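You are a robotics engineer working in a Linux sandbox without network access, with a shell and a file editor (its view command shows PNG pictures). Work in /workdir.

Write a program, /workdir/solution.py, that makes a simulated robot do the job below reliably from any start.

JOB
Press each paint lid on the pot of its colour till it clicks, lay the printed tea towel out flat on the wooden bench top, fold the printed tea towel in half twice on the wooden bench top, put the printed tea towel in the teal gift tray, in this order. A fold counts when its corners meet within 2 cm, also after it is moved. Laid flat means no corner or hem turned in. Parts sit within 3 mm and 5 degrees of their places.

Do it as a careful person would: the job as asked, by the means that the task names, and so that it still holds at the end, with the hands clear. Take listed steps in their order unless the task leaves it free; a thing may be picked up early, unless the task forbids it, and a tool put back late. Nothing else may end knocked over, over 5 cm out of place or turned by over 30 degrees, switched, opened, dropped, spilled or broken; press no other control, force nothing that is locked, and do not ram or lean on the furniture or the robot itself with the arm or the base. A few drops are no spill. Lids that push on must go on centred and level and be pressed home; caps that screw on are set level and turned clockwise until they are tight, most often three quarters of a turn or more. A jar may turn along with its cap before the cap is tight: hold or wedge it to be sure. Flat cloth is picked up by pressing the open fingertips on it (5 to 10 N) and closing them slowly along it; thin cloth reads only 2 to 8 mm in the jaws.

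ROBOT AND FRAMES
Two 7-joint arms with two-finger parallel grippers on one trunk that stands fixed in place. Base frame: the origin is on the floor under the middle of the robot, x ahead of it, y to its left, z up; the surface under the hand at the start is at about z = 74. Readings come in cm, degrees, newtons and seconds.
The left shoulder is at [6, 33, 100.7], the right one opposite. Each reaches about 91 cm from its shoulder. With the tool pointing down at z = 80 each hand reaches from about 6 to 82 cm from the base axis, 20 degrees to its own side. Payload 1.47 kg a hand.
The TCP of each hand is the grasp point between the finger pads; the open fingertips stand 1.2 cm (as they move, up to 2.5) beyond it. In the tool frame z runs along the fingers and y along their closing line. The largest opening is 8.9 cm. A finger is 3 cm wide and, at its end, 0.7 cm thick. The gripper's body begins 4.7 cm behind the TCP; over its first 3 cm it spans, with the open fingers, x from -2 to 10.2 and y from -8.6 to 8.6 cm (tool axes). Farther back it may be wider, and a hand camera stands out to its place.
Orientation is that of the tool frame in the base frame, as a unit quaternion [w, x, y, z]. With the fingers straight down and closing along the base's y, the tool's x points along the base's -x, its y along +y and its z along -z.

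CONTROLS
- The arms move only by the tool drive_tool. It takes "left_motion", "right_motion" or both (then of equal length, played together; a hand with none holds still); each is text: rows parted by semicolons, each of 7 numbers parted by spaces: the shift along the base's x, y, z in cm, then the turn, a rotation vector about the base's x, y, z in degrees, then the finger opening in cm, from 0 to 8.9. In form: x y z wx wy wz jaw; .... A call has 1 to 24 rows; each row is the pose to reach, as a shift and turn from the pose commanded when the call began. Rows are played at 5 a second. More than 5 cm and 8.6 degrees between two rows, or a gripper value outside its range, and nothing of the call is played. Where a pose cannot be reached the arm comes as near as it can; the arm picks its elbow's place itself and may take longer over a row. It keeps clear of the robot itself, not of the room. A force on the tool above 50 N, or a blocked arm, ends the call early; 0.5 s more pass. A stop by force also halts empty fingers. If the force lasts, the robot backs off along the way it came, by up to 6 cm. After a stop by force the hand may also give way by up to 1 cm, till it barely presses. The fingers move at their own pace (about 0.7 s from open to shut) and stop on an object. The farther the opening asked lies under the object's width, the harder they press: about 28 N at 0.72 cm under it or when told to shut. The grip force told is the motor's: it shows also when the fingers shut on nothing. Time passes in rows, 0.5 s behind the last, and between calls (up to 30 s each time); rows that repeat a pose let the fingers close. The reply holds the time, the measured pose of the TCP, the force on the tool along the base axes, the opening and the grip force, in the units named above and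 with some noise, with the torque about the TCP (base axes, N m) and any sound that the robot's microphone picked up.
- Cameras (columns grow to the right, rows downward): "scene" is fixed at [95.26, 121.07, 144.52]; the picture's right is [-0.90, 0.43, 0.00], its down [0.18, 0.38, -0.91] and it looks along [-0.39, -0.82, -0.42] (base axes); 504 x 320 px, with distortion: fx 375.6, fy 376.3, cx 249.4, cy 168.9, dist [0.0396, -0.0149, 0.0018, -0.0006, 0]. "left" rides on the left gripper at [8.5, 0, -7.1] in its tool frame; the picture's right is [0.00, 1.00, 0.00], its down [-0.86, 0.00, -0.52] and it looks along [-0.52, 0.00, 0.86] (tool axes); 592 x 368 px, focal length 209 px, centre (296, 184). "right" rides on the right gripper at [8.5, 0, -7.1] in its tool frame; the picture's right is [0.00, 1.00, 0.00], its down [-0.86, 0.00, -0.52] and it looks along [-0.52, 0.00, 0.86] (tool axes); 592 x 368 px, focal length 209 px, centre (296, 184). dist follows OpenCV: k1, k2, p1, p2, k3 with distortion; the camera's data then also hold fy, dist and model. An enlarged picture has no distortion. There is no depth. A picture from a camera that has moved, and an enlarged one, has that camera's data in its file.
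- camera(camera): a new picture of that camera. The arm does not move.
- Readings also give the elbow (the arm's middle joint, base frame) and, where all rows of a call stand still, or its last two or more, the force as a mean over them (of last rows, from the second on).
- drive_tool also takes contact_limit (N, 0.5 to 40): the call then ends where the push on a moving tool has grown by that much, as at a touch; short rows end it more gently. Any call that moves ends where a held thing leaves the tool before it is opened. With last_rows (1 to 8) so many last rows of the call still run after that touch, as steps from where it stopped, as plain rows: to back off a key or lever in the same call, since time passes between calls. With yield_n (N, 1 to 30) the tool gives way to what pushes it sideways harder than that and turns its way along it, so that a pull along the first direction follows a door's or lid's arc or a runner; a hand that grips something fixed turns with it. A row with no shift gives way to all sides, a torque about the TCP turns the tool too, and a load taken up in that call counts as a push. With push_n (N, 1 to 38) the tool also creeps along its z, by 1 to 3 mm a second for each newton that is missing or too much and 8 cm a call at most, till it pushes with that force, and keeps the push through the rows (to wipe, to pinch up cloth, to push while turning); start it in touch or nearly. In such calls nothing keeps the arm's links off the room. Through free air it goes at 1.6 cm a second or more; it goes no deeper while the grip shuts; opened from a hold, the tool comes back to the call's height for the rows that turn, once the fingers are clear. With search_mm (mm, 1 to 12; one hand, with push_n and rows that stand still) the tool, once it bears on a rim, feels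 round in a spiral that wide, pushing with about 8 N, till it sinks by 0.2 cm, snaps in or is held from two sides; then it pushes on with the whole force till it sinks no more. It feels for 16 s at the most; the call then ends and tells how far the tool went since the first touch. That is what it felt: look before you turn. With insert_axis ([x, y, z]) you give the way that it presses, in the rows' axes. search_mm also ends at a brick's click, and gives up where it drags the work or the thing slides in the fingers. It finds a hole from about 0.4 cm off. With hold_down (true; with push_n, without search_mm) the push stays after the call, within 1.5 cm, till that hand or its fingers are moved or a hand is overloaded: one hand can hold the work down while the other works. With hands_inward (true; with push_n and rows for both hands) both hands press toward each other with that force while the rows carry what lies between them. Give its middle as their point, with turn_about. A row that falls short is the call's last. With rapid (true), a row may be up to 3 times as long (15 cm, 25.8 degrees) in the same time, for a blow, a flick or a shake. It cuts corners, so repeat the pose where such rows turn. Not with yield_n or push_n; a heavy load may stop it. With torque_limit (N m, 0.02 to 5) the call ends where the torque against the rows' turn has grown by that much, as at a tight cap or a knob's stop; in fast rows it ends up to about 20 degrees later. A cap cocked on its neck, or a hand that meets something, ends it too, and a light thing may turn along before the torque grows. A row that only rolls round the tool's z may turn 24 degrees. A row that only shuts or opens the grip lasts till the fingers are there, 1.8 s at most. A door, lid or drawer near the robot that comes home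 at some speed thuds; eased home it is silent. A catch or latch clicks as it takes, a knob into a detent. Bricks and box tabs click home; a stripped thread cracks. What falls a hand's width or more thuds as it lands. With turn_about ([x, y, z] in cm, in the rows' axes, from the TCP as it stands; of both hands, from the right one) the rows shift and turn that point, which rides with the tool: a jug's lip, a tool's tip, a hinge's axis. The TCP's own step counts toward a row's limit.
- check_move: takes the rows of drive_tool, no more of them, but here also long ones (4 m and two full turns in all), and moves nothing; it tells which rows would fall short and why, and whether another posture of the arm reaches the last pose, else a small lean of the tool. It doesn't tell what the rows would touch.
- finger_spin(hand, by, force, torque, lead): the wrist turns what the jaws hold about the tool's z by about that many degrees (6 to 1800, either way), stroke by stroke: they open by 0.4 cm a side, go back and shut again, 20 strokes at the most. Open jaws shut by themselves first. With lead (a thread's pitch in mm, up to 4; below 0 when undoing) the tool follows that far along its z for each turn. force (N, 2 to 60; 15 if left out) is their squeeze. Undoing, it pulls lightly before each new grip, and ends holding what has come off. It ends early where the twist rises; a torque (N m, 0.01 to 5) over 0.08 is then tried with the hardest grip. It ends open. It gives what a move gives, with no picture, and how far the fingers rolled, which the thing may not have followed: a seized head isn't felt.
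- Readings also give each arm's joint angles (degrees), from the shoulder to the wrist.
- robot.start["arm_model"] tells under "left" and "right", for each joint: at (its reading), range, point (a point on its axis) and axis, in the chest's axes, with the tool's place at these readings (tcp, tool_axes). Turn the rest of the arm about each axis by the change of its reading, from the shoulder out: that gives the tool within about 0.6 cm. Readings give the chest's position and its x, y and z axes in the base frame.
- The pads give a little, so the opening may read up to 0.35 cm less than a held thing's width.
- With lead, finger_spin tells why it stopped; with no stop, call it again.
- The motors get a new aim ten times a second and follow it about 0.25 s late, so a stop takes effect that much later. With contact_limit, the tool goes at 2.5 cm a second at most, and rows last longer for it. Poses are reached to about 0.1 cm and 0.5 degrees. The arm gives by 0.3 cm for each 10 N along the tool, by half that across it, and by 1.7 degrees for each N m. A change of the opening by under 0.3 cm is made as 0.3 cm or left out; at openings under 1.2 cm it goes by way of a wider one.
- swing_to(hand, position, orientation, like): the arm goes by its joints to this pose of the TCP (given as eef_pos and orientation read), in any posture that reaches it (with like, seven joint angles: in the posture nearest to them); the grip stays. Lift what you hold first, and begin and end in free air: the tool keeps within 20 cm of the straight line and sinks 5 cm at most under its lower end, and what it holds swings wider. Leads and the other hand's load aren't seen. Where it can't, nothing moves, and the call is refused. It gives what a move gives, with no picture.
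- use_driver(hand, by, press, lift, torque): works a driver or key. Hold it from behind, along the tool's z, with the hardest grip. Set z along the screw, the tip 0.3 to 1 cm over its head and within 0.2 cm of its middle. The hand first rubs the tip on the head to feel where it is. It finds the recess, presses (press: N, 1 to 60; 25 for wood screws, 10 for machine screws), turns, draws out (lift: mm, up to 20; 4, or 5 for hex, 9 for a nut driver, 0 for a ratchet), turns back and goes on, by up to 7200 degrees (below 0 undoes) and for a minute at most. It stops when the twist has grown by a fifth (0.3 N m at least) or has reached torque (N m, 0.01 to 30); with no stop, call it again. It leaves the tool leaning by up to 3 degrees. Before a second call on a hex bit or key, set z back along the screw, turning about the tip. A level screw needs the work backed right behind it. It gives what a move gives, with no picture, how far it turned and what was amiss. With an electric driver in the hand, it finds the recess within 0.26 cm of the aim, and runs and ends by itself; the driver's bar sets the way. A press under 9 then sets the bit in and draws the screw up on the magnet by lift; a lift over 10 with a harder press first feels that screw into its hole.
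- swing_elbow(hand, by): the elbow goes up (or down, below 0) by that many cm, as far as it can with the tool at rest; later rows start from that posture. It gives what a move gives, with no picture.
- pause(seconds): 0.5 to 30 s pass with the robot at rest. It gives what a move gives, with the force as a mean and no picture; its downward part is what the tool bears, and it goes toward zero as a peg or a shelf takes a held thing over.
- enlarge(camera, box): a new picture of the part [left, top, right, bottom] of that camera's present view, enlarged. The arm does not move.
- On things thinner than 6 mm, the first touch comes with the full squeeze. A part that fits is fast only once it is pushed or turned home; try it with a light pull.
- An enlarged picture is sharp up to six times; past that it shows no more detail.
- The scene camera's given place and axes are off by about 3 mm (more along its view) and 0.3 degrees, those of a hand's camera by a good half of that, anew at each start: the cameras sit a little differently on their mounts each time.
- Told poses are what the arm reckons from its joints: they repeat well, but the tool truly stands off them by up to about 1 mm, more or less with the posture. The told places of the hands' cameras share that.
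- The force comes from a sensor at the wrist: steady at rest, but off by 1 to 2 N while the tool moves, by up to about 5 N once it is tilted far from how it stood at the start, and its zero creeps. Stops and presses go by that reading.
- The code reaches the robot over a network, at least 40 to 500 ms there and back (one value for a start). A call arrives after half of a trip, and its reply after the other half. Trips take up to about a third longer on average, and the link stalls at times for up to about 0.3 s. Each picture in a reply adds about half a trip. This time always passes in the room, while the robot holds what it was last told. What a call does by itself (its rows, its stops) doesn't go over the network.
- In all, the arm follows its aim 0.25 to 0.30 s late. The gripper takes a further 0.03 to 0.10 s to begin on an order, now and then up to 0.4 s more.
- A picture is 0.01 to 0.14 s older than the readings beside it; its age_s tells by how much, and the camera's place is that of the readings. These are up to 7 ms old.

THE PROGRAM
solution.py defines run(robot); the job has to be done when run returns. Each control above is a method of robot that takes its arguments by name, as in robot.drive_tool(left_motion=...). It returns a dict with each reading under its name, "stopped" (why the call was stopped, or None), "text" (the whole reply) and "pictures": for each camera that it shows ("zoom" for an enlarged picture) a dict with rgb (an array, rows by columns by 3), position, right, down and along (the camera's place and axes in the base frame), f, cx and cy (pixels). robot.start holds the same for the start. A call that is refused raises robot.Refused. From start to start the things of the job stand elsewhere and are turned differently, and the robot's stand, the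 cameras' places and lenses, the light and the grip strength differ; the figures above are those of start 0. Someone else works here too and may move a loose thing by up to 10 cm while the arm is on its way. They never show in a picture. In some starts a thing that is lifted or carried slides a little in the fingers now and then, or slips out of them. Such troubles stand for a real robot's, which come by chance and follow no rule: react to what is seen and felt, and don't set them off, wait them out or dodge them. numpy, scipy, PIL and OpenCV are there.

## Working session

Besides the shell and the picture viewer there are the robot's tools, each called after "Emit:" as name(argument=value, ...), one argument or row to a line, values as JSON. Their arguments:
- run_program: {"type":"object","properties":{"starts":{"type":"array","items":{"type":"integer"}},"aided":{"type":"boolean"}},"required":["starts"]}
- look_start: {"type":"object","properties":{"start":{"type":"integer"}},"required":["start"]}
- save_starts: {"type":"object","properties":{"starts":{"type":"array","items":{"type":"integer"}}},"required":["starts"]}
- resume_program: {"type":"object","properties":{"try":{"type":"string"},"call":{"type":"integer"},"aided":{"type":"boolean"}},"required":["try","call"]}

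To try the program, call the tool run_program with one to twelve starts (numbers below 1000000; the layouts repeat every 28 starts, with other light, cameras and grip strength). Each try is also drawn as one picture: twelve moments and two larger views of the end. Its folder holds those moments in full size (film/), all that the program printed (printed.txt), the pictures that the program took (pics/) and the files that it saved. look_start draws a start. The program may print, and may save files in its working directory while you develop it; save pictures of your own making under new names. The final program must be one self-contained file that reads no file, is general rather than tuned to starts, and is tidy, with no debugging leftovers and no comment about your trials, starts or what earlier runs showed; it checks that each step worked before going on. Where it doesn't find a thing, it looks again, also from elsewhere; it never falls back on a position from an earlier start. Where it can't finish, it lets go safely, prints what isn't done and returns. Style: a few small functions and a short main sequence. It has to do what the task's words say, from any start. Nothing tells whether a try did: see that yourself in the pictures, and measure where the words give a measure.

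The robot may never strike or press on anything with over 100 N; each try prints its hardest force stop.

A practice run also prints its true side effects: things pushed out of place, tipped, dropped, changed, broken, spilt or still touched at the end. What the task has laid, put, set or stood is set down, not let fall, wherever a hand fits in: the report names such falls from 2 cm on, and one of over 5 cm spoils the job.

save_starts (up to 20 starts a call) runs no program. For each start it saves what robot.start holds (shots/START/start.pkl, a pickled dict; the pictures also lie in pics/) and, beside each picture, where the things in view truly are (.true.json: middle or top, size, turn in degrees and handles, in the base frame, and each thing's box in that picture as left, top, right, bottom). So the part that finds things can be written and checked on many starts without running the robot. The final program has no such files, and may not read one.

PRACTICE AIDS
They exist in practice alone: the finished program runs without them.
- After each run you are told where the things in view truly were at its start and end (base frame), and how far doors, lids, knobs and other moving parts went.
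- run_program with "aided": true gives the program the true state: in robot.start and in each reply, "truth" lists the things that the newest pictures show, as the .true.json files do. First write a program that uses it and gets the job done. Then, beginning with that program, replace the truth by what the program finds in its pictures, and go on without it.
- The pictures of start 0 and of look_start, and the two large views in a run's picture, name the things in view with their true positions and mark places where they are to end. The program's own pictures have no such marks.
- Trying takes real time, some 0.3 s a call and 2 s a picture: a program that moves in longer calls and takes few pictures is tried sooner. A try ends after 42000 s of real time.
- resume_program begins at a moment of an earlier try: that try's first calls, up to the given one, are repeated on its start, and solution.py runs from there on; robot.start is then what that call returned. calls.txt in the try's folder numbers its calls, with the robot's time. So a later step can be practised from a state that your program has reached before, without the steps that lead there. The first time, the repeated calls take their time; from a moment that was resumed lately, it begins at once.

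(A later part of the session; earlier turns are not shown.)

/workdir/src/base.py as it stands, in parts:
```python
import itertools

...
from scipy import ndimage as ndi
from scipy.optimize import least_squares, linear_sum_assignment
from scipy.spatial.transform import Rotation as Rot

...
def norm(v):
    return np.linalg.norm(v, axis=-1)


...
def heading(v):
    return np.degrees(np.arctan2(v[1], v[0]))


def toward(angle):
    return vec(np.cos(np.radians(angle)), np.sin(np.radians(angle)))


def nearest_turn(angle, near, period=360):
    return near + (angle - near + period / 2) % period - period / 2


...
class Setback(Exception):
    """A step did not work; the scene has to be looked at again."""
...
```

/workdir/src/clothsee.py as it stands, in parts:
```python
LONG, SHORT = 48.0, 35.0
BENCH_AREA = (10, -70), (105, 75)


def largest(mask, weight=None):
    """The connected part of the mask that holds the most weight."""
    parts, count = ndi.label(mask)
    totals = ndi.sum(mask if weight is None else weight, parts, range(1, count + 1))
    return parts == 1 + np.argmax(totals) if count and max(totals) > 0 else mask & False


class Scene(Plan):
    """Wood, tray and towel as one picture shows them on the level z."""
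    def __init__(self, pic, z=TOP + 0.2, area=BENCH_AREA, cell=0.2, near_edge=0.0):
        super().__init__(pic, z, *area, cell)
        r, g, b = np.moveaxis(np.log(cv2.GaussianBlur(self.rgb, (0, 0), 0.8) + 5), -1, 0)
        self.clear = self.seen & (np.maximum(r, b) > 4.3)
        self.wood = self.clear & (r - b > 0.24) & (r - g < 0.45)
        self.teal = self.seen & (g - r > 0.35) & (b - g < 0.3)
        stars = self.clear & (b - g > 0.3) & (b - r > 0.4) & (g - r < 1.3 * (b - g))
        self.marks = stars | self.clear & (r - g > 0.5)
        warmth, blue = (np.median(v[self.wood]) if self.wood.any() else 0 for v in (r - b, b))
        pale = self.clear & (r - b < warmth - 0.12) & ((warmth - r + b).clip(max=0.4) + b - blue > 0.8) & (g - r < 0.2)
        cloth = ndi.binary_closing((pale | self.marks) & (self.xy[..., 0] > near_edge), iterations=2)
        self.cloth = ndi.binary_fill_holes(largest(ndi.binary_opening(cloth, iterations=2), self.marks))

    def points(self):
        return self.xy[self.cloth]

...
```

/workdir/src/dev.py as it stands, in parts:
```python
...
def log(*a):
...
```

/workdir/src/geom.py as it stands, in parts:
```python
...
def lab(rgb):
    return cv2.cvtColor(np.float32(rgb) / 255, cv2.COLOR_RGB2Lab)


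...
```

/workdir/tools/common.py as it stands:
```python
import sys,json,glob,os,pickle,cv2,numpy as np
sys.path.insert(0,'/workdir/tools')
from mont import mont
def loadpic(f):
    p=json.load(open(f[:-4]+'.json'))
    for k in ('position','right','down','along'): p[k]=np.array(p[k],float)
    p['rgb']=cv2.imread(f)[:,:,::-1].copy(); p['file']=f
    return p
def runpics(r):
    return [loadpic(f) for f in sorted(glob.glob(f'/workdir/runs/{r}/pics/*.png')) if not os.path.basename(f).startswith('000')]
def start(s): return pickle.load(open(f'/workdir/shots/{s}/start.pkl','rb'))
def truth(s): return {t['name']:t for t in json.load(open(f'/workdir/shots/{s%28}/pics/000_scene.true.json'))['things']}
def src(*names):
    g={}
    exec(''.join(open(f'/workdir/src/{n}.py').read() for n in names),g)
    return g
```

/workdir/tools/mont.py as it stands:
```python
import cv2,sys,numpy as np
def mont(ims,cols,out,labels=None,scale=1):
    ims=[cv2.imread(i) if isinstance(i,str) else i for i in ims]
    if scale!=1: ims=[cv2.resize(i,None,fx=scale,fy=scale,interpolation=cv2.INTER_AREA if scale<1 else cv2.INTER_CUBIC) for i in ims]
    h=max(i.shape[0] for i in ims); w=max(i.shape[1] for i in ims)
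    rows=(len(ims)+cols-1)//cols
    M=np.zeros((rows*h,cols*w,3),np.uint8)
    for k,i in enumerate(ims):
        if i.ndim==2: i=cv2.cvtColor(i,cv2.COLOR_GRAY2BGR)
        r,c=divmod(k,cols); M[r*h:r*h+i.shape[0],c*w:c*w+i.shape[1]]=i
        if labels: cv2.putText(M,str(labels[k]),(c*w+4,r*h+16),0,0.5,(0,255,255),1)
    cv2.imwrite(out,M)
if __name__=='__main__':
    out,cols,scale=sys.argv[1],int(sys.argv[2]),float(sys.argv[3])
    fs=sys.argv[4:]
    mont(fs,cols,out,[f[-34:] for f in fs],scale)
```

View /workdir/tmp/a.png

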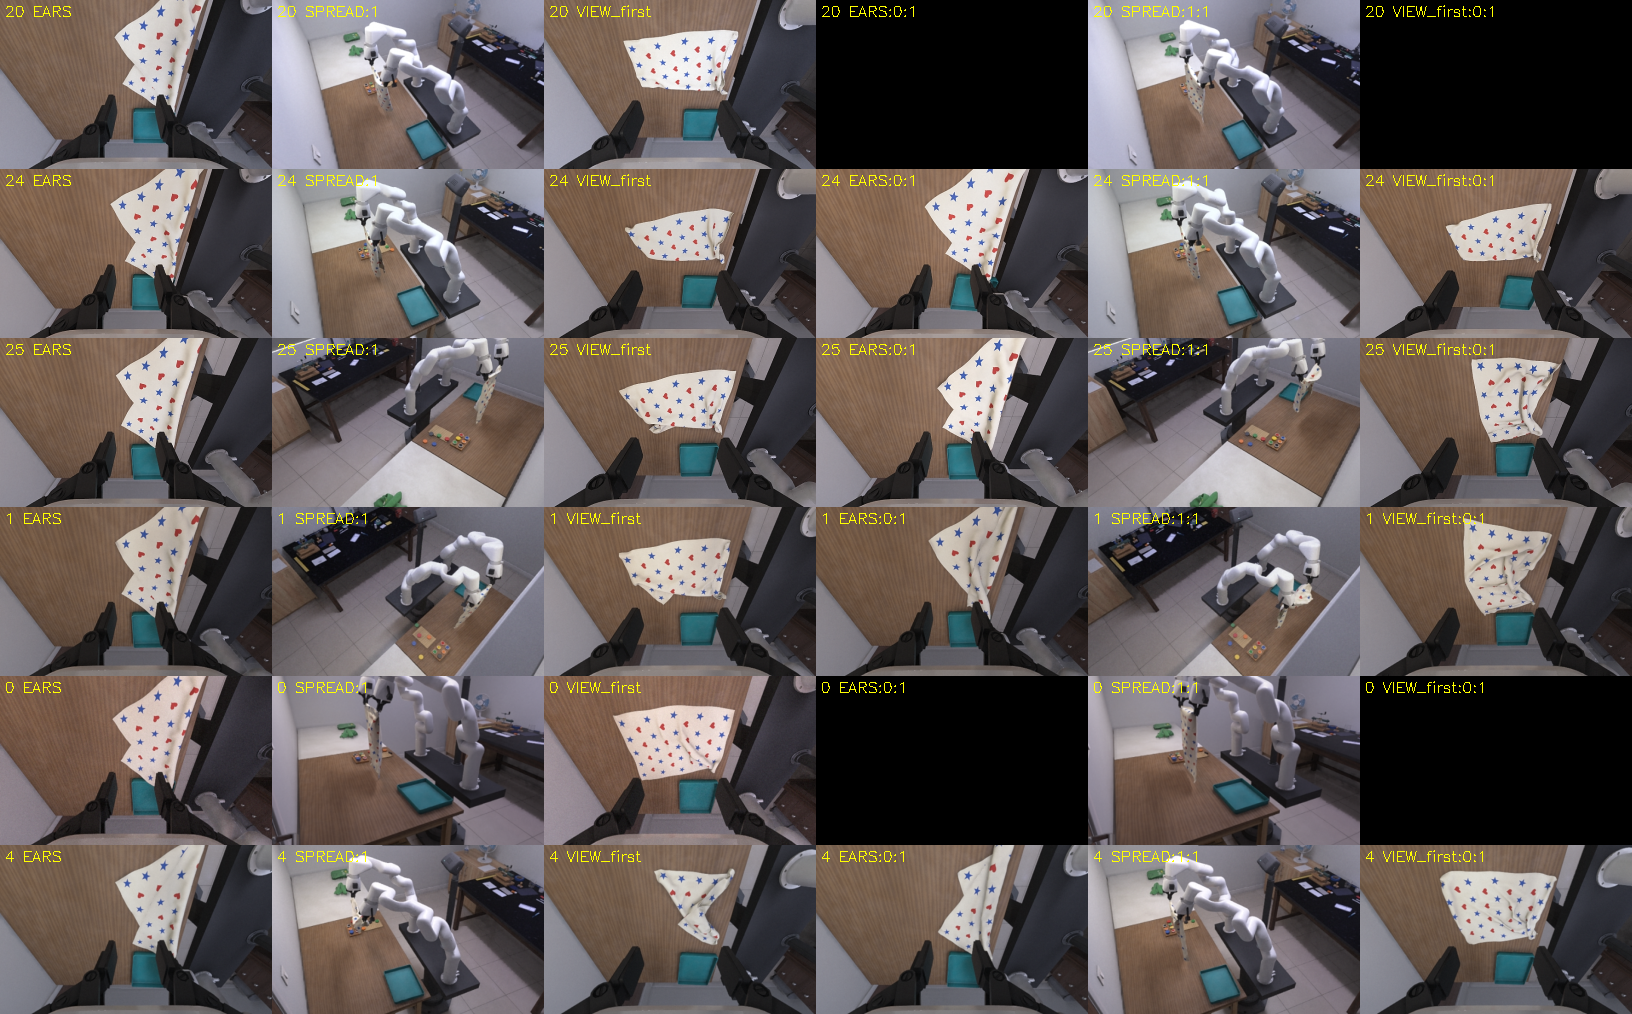

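```bash
cd /workdir
python3 - <<'E'
s=open('src/clothsee.py').read()
s=s[:s.index('    def points(self):')]
s=s.replace('''        stars = self.clear & (b - g > 0.3) & (b - r > 0.4) & (g - r < 1.3 * (b - g))
        self.marks = stars | self.clear & (r - g > 0.5)
''','''        stars = self.clear & (b - g > 0.2) & (b - r > 0.3) & (g - r < 1.3 * (b - g))
        hearts = self.clear & (r - g > 0.4) & (r - g > 2.8 * (g - b))
''').replace('pale | self.marks','pale | stars | hearts').replace('iterations=2), self.marks))','iterations=2), stars))\n        self.stars, self.hearts = self.middles(stars), self.middles(hearts)')
s=s.replace('BENCH_AREA =','''STARS = np.array([(2.67 + 10.67 * i, 3.5 + 7 * j) for i in range(2) for j in range(2)])
HEARTS = np.array([(8, 7), (8, 14), (18.67, 7)])
BENCH_AREA =''')
s+='''    def middles(self, marks):
        _, _, stats, middles = cv2.connectedComponentsWithStats(np.uint8(marks & self.cloth))
        return self.low + self.cell * middles[1:, ::-1][stats[1:, -1] * self.cell ** 2 > 1.3]

    def points(self):
        if self.cloth.sum() * self.cell ** 2 < 4:
            raise Setback("the towel is not to be seen")
        return self.xy[self.cloth]

    def farthest(self, direction):
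        return self.points()[np.argmax(self.points() @ direction)]

    def at(self, mask, xy):
        return ndi.map_coordinates(mask, ((np.atleast_2d(xy) - self.low) / self.cell).T, order=0)

    def corner(self, u, v, near=None):
        """The corner of the outline between the sides that face u and v."""
        points = self.points()
        points = points[norm(points - (self.farthest(u + v) if near is None else near)) < 3.5]
        return u * np.percentile(points @ u, 98) + v * np.percentile(points @ v, 98)

    def frames(self):
        """For each star, taken as a corner star, the corner that the print implies and the ways of its long and short edge."""
        for star, heart, turn in itertools.product(self.stars, self.hearts, (1, -1)):
            if 5.2 < norm(heart - star) < 7.4:
                angle = heading(heart - star) - turn * heading(HEARTS[0] - STARS[0])
                axes = np.array([toward(angle), toward(angle + 90 * turn)])
                pairs = [(due, min(seen - star, key=lambda mark: norm(mark - due)))
                         for marks, seen in ((STARS[1:], self.stars), (HEARTS, self.hearts)) for due in (marks - STARS[0]) @ axes]
                errors = [nearest_turn(heading(mark) - heading(due), 0) for due, mark in pairs if norm(mark - due) < 1.7]
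                if len(errors) > 1:
                    axes = np.array([toward(angle + np.mean(errors) + a) for a in (0, 90 * turn)])
                    yield Corner(star - STARS[0] @ axes, *axes, len(errors))

    def corners(self):
        """The towel's own corners that lie open on the bench."""
        found = []
        for c in sorted(self.frames(), key=lambda c: -c.support):
            inside, outside = (c.xy + np.array(spots) @ [c.long, c.short] for spots in (
                [(1.2, 1.2), (1, 4), (4, 1.1)], [(-1.3, 1), (-1.3, 4), (1, -1.3), (4, -1.4)]))
            if self.at(self.cloth, inside).all() and self.at(self.seen & ~self.cloth, outside).all() and all(norm(c.xy - f.xy) > 4 for f in found):
                found.append(c._replace(xy=self.corner(-c.long, -c.short, c.xy)))
        return found
'''
s=s.replace('def largest','Corner = collections.namedtuple("Corner", "xy long short support")\n\n\ndef largest').replace('(105, 75)\n\n\nCorner','(105, 75)\nCorner')
open('src/clothsee.py','w').write(s)
b=open('src/base.py').read().replace('import itertools','import collections\nimport itertools').replace('from scipy.optimize import least_squares, linear_sum_assignment\n','')
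open('src/base.py','w').write(b)
E
cat > tmp/t8.py <<'E'
import sys,re,time; sys.path.insert(0,'tools')
from common import *
g=src('base','geom','clothsee'); globals().update(g)
ims=[];lab=[];errs=[];tt=[]
for d in sorted(glob.glob('runs/010_start*')):
    s=int(d.split('start')[1]); ps=[p for p in sorted(glob.glob(d+'/pics/*.png')) if not os.path.basename(p).startswith('000')]
    for l in open(d+'/log.txt'):
        m=re.search(r'PIC (\d+)',l)
        if m: k=int(m.group(1))
        if l.startswith(('TIP','EARS','VIEW_f')):
            p=loadpic(ps[k]); t=time.time(); S=Scene(p,near_edge=truth(s)['wooden bench top']['top'][0]-40); cs=S.corners(); tt.append(time.time()-t)
            tc=np.array([t for t in json.load(open(d+'/truth%03d.json'%k)) if t['name']=='printed tea towel'][0]['own_corners'])
            bad=False
            for c in cs:
                i=np.argmin(norm(tc[:,:2]-c.xy)); e=norm(tc[i,:2]-c.xy); errs.append(e)
                if e>1.5: bad=True
            miss=[q for q in tc if q[2]<75 and all(norm(q[:2]-c.xy)>2 for c in cs) and S.cloth[norm(S.xy-q[:2])<3].mean()<0.3 and S.cloth[norm(S.xy-q[:2])<3].mean()>0.2]
            if bad or miss:
                im=np.uint8(S.rgb[...,::-1]).copy(); P=lambda q:tuple(int(v) for v in ((q-S.low)/S.cell)[::-1])
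                for c in cs: cv2.line(im,P(c.xy),P(c.xy+8*c.long),(0,255,0)); cv2.line(im,P(c.xy),P(c.xy+4*c.short),(255,0,255))
                for q in miss: cv2.circle(im,P(q[:2]),5,(0,255,255),1)
                for q in [*S.stars,*S.hearts]: cv2.circle(im,P(q),1,(255,255,255),1)
                q=miss[0][:2] if miss else max(cs,key=lambda c:norm(tc[:,:2]-c.xy).min()).xy
                ims.append(cv2.getRectSubPix(im,(170,170),P(q))); lab.append(f'{s} {l[:4]} {"BAD"*bad}')
print(len(errs),np.percentile(errs,[50,90,95,100]),max(tt),len(tt))
mont(ims,9,'tmp/a.png',lab,1)
E
python3 tmp/t8.py
```

```text
88 [ 0.75152067  7.3762508   9.27836874 13.98795969] 0.24604034423828125 146
```

View /workdir/tmp/a.png

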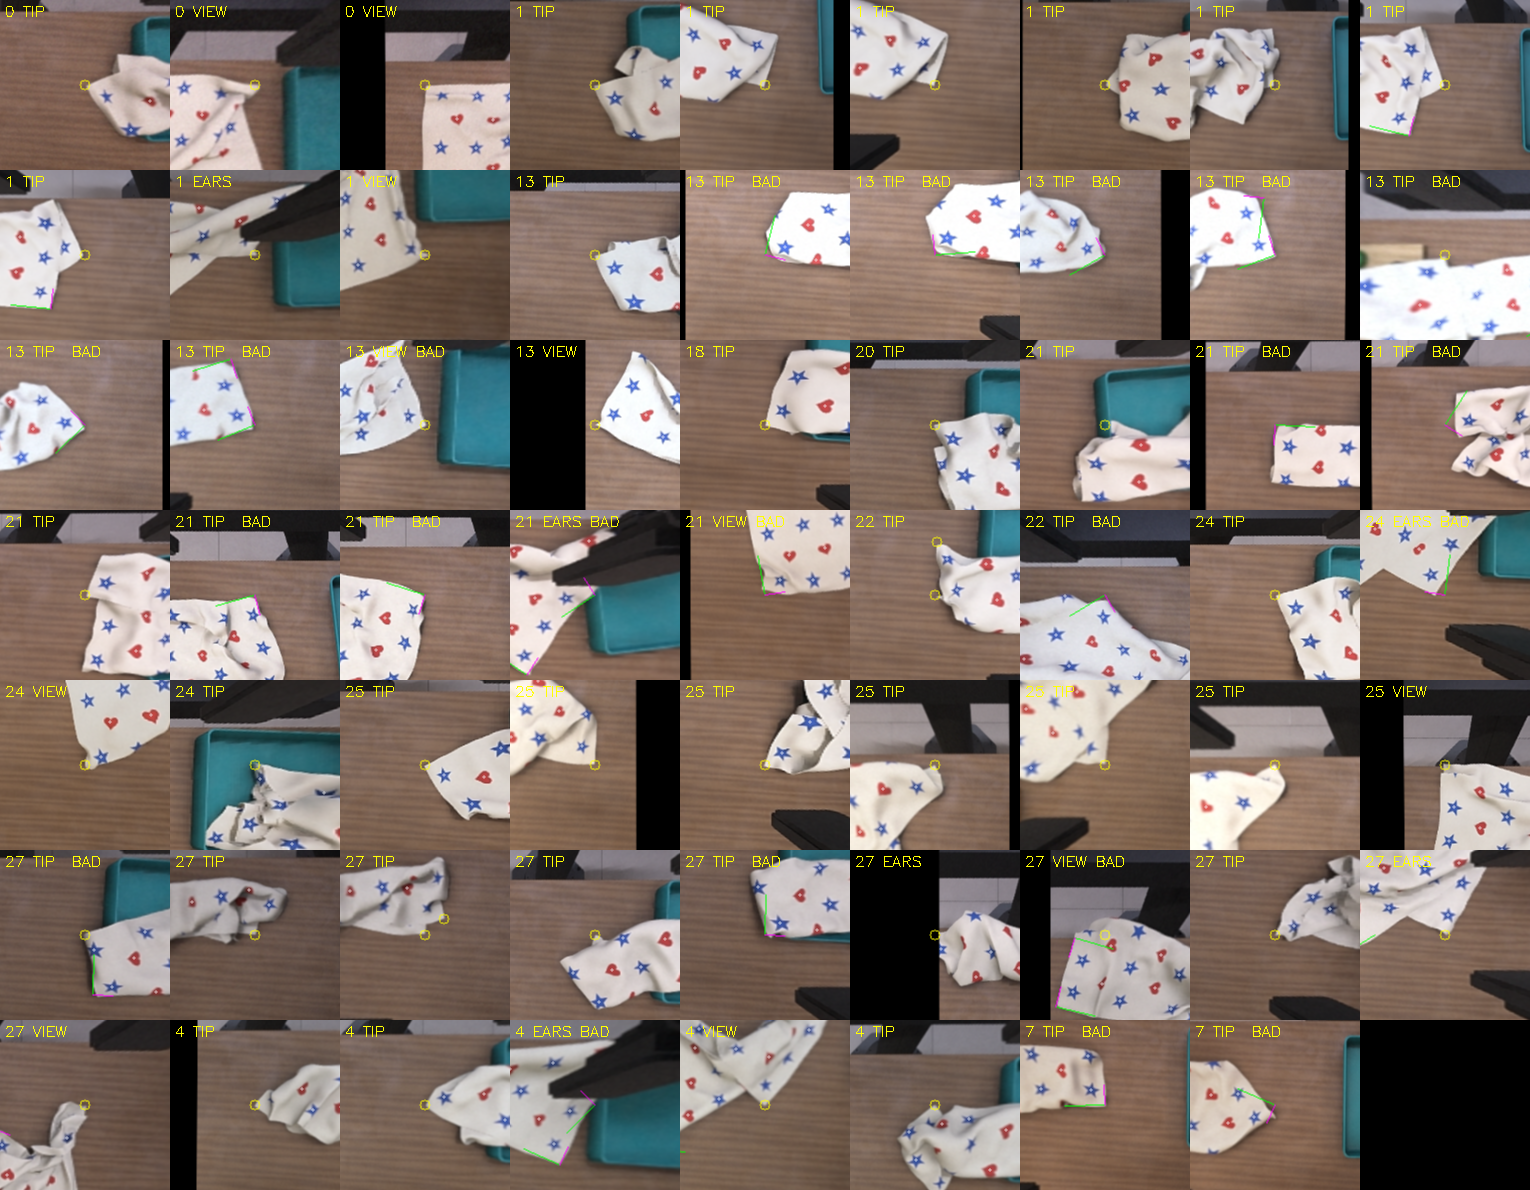

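```bash
cd /workdir && wc -l src/*.py tools/*.py && cat src/base.py src/geom.py src/dev.py
```

```text
  162 src/base.py
   76 src/clothsee.py
   58 src/dev.py
   17 src/e1.py
   18 src/e2.py
  132 src/e3.py
  167 src/e4.py
  107 src/e5.py
   22 src/e6.py
   26 src/e7.py
  289 src/e8.py
   58 src/geom.py
  163 src/lids.py
   92 src/lidsee.py
   16 tools/common.py
   30 tools/fake.py
   24 tools/ik.py
   13 tools/lidsum.py
   16 tools/mont.py
   11 tools/pv.py
   11 tools/seq.py
   21 tools/stage.py
   10 tools/summ.py
 1539 total
import collections
import itertools

import cv2
import numpy as np
from scipy import ndimage as ndi
from scipy.spatial.transform import Rotation as Rot

HANDS = ("left", "right")
OTHER = {"left": "right", "right": "left"}
SIDE = {"left": 1.0, "right": -1.0}
SHOULDER = {"left": np.array([6.0, 33.0, 100.7]), "right": np.array([6.0, -33.0, 100.7])}
OPEN = 8.9
TOP = 74.0
TIP = 2.45
DOWN = Rot.from_matrix(np.diag([-1.0, 1.0, -1.0]))


def vec(*a):
    return np.array(a, float)


def norm(v):
    return np.linalg.norm(v, axis=-1)


def unit(v):
    return v / max(norm(v), 1e-9)


def heading(v):
    return np.degrees(np.arctan2(v[1], v[0]))


def toward(angle):
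    return vec(np.cos(np.radians(angle)), np.sin(np.radians(angle)))


def nearest_turn(angle, near, period=360):
    return near + (angle - near + period / 2) % period - period / 2


def tip_length(jaw):
    """How far the fingertips stand beyond the TCP at this opening."""
    return np.sqrt(5.5 ** 2 - (jaw / 2 - 0.9) ** 2) - 3.0


def pose(xy, z, yaw=180.0, lean=(0.0, 0.0)):
    """Fingertip place, turn about the tool and the lean of the fingers (degrees toward base x and y)."""
    return vec(xy[0], xy[1], z, yaw, lean[0], lean[1])


def rotation(p):
    return Rot.from_rotvec([p[5], -p[4], 0], degrees=True) * Rot.from_euler("z", p[3], degrees=True) * DOWN


def pointing(p):
    tilt = np.radians(norm(p[4:]))
    return vec(*(unit(p[4:]) * np.sin(tilt)), -np.cos(tilt))


def advance(p, distance):
    return p + vec(*(distance * pointing(p)), 0, 0, 0)


def tcp(p):
    return advance(p, -TIP)[:3]


def stretch(hand, p):
    """Distance from shoulder to wrist; the straight arm spans 64.9 cm."""
    z = pointing(p)
    v = p[:3] - (24.7 + TIP) * z - SHOULDER[hand]
    return np.hypot(v @ z, norm(v - (v @ z) * z) - 7.6)


def reachable(hand, p, limit=62.5):
    """The pose, leaning toward or away from the shoulder as far as it takes to reach it."""
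    p = p.copy()
    out = p[:2] - SHOULDER[hand][:2]
    p[4:] -= unit(out) * max(0, 19 - norm(out) - 0.5 * (p[2] - TOP)) / 0.3
    for _ in range(40):
        if stretch(hand, p) > limit:
            p[4:] += 2 * unit(out)
    return p


class Setback(Exception):
    """A step did not work; the scene has to be looked at again."""


class Bot:
    def __init__(self, robot):
        self.robot = robot
        self.state = robot.start
        self.jaw = {h: min(OPEN, robot.start[h + "_width"]) if robot.start[h + "_finger_force"] < 3 else 0.0 for h in HANDS}

    def pose(self, h):
        w, x, y, z = self.state[h + "_orientation"]
        turn = Rot.from_quat([x, y, z, w])
        z = turn.apply([0, 0, 1])
        lean = unit(z[:2]) * np.degrees(np.arccos(np.clip(-z[2], -1, 1)))
        ahead = (Rot.from_rotvec([lean[1], -lean[0], 0], degrees=True).inv() * turn).apply([-1, 0, 0])
        tip = vec(*self.state[h + "_eef_pos"]) + TIP * z
        wound = 180 + SIDE[h] * self.state[h + "_joint angles"][6] + heading(tip - SHOULDER[h])
        return pose(tip, tip[2], nearest_turn(heading(ahead), wound), lean)

    def force(self, h):
        return vec(*self.state[h + "_wrist_force"])

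    def width(self, h):
        return self.state[h + "_width"]

    def heard(self, *sounds):
        return any(s in line for line in self.state["text"].splitlines() if line.startswith("heard") for s in sounds)

    def play(self, rows, **options):
        text = {h + "_motion": "; ".join(" ".join("%.3f" % v for v in r) for r in rs) for h, rs in rows.items()}
        self.state = self.robot.drive_tool(**text, **options)
        self.jaw.update({h: rs[-1][6] for h, rs in rows.items()})
        return self.state

    def follow(self, paths, jaw=None, step=4.5, turn=8.0, **options):
        """Move the hands together through their lists of poses."""
        dense = {h: [self.pose(h)] for h in paths}
        count = 0
        for goals in zip(*paths.values()):
            legs = {h: (dense[h][-1], g) for h, g in zip(paths, goals)}
            n = int(max(max(norm(b[:3] - a[:3]) / step, norm(tcp(b) - tcp(a)) / 4.7, norm(b[3:] - a[3:]) / turn) for a, b in legs.values())) + 1
            while max((rotation(a + (b - a) * (i + 1) / n) * rotation(a + (b - a) * i / n).inv()).magnitude() for a, b in legs.values() for i in (0, n - 1)) > np.radians(turn + 0.4):
                n += 1
            for h, (a, b) in legs.items():
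                dense[h] += [a + (b - a) * i / n for i in range(1, n + 1)]
            count += n
        jaws = jaw if isinstance(jaw, dict) else dict.fromkeys(paths, jaw)
        for first in range(0, count, 24):
            rows = {}
            for h, ps in dense.items():
                j = self.jaw[h] if jaws.get(h) is None else jaws[h]
                rows[h] = [[*(tcp(p) - tcp(ps[first])), *(rotation(p) * rotation(ps[first]).inv()).as_rotvec(degrees=True), j] for p in ps[first + 1:first + 25]]
            if self.play(rows, **options)["stopped"]:
                break
        return self.state

    def go(self, h, *poses, **kw):
        return self.follow({h: poses}, **kw)

    def settle(self, h, goal):
        for _ in range(4):
            if norm(self.pose(h)[:2] - goal[:2]) > 0.04:
                self.go(h, goal)

    def shift(self, h, by, **kw):
        return self.go(h, self.pose(h) + vec(*by, 0, 0, 0), **kw)

    def fingers(self, hands, *jaws, **options):
        return self.play({h: [[0, 0, 0, 0, 0, 0, j] for j in jaws] for h in hands}, **options)

    def look(self, cam, box=None):
        if box is None:
            return self.robot.camera(camera=cam)["pictures"][cam]
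        return self.robot.enlarge(camera=cam, box=[int(round(b)) for b in box])["pictures"]["zoom"]


def project(pic, points):
    d = np.asarray(points, float) - pic["position"]
    depth = np.maximum(d @ pic["along"], 1e-3)
    return np.stack([pic["cx"] + pic["f"] * (d @ pic["right"]) / depth,
                     pic["cy"] + pic["f"] * (d @ pic["down"]) / depth], -1) - 0.5


def locate(pic, pixels, z):
    """Where the rays of these pixels meet the level plane at height z."""
    px = np.asarray(pixels, float) + 0.5
    ray = (pic["along"] + (px[..., :1] - pic["cx"]) / pic["f"] * pic["right"]
           + (px[..., 1:] - pic["cy"]) / pic["f"] * pic["down"])
    return pic["position"] + ray * (z - pic["position"][2]) / np.minimum(ray[..., 2:], -1e-3)


def sample(image, pixels):
    px = np.float32(pixels)
    return cv2.remap(image, px[..., 0], px[..., 1], cv2.INTER_LINEAR)


def lab(rgb):
    return cv2.cvtColor(np.float32(rgb) / 255, cv2.COLOR_RGB2Lab)


class Plan:
    """A picture redrawn as seen from above on the level z; rows run along x, columns along y."""

    def __init__(self, pic, z, low, high, cell):
        self.low, self.cell = np.asarray(low, float), cell
        x, y = np.meshgrid(*(np.arange(a, b, cell) for a, b in zip(low, high)), indexing="ij")
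        self.xy = np.dstack([x, y])
        px = project(pic, np.dstack([x, y, np.full(x.shape, z)]))
        self.rgb = sample(np.float32(pic["rgb"]), px)
        self.seen = sample(np.ones(pic["rgb"].shape[:2], np.float32), px) > 0.99

    def around(self, image, radius):
        """The image's values at this distance from each cell, in 16 directions."""
        shifts = [toward(a) * radius / self.cell for a in np.arange(16) * 22.5]
        return np.array([cv2.warpAffine(image, np.float32([[1, 0, -v], [0, 1, -u]]), image.shape[1::-1]) for u, v in shifts])

    def peaks(self, score, least, apart):
        """Cells where the score peaks, the best one last."""
        top = (score == ndi.maximum_filter(score, int(2 * apart / self.cell))) & (score > least)
        return sorted(zip(*np.nonzero(top)), key=lambda i: score[i])


def maximise(score, guess, spread, rounds=12, count=300):
    """Cross-entropy search; score rates a whole array of candidates at once."""
    random = np.random.default_rng(0)
    best, cover = np.asarray(guess, float), np.diag(np.square(spread, dtype=float))
    for _ in range(rounds):
        tries = np.vstack([best, random.multivariate_normal(best, cover, count)])
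        elite = tries[np.argsort(-score(tries))[:count // 8]]
        cover = 0.3 * cover + 0.7 * np.cov(elite.T)
        best = elite[0]
    return best


import os as _os, time as _time, json as _json, traceback as _tb
try:
    START = int(_os.getcwd().split("start")[-1].split("_")[0])
except ValueError:
    START = -1
TRUTH = {}


def log(*a):
    a = [np.round(x, 2).tolist() if isinstance(x, (np.ndarray, float, np.floating)) else x for x in a]
    if START < 0:
        print(*a)
        return
    with open("log.txt", "a") as f:
        print(*a, file=f)


class Spy:
    """Logs every call."""
    def __init__(self, robot):
        self._r = robot
        self.start = robot.start
        self.n = 0
        self.k = 0
        self.t0 = _time.time()
        TRUTH.update({t["name"]: t for t in robot.start.get("truth", [])})
        self.Refused = robot.Refused

    def __getattr__(self, name):
        f = getattr(self._r, name)

        def call(**kw):
            try:
                rep = f(**kw)
            except Exception as e:
                log("EXC", name, kw, repr(e))
                raise
            self.n += 1
            TRUTH.update({t["name"]: t for t in rep.get("truth", [])})
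            head = "#%d [%.0f]" % (self.n, _time.time() - self.t0)
            if name in ("camera", "enlarge"):
                tw = {t["name"]: t for t in rep.get("truth", [])}.get("printed tea towel", {})
                log(head, "PIC", self.k, *kw.values(), tw.get("own_corners", ""), tw.get("lies_open", ""), tw.get("top_z", ""))
                if "truth" in rep:
                    _json.dump(rep["truth"], open("truth%03d.json" % self.k, "w"))
                self.k += 1
            elif "time_s" in rep:
                b = Bot.__new__(Bot); b.state = rep
                hs = [h for h in HANDS if h + "_motion" in kw or kw.get("hand") == h]
                known = ("eef_pos", "orientation", "wrist_force", "ft_torque", "width", "finger_force", "joint angles", "elbow", "mean force", "joints allow")
                extra = [l for l in rep["text"].split("\n") if not l.startswith(("chest", "time_s", "stopped")) and not any(k in l.split(":")[0] for k in known)]
                log(head, "t=%.1f" % rep["time_s"], "" if name == "drive_tool" else name,
                    *["%s n=%d %s F%s w%.2f j7=%d |" % (h[0], kw.get(h + "_motion", "").count(";") + 1, np.round(b.pose(h), 2).tolist(), b.force(h).tolist(), b.width(h), rep[h + "_joint angles"][6]) for h in hs],
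                    {k: v for k, v in kw.items() if "motion" not in k} or "", (rep["stopped"] or "")[:160], extra or "")
            return rep
        return call
```

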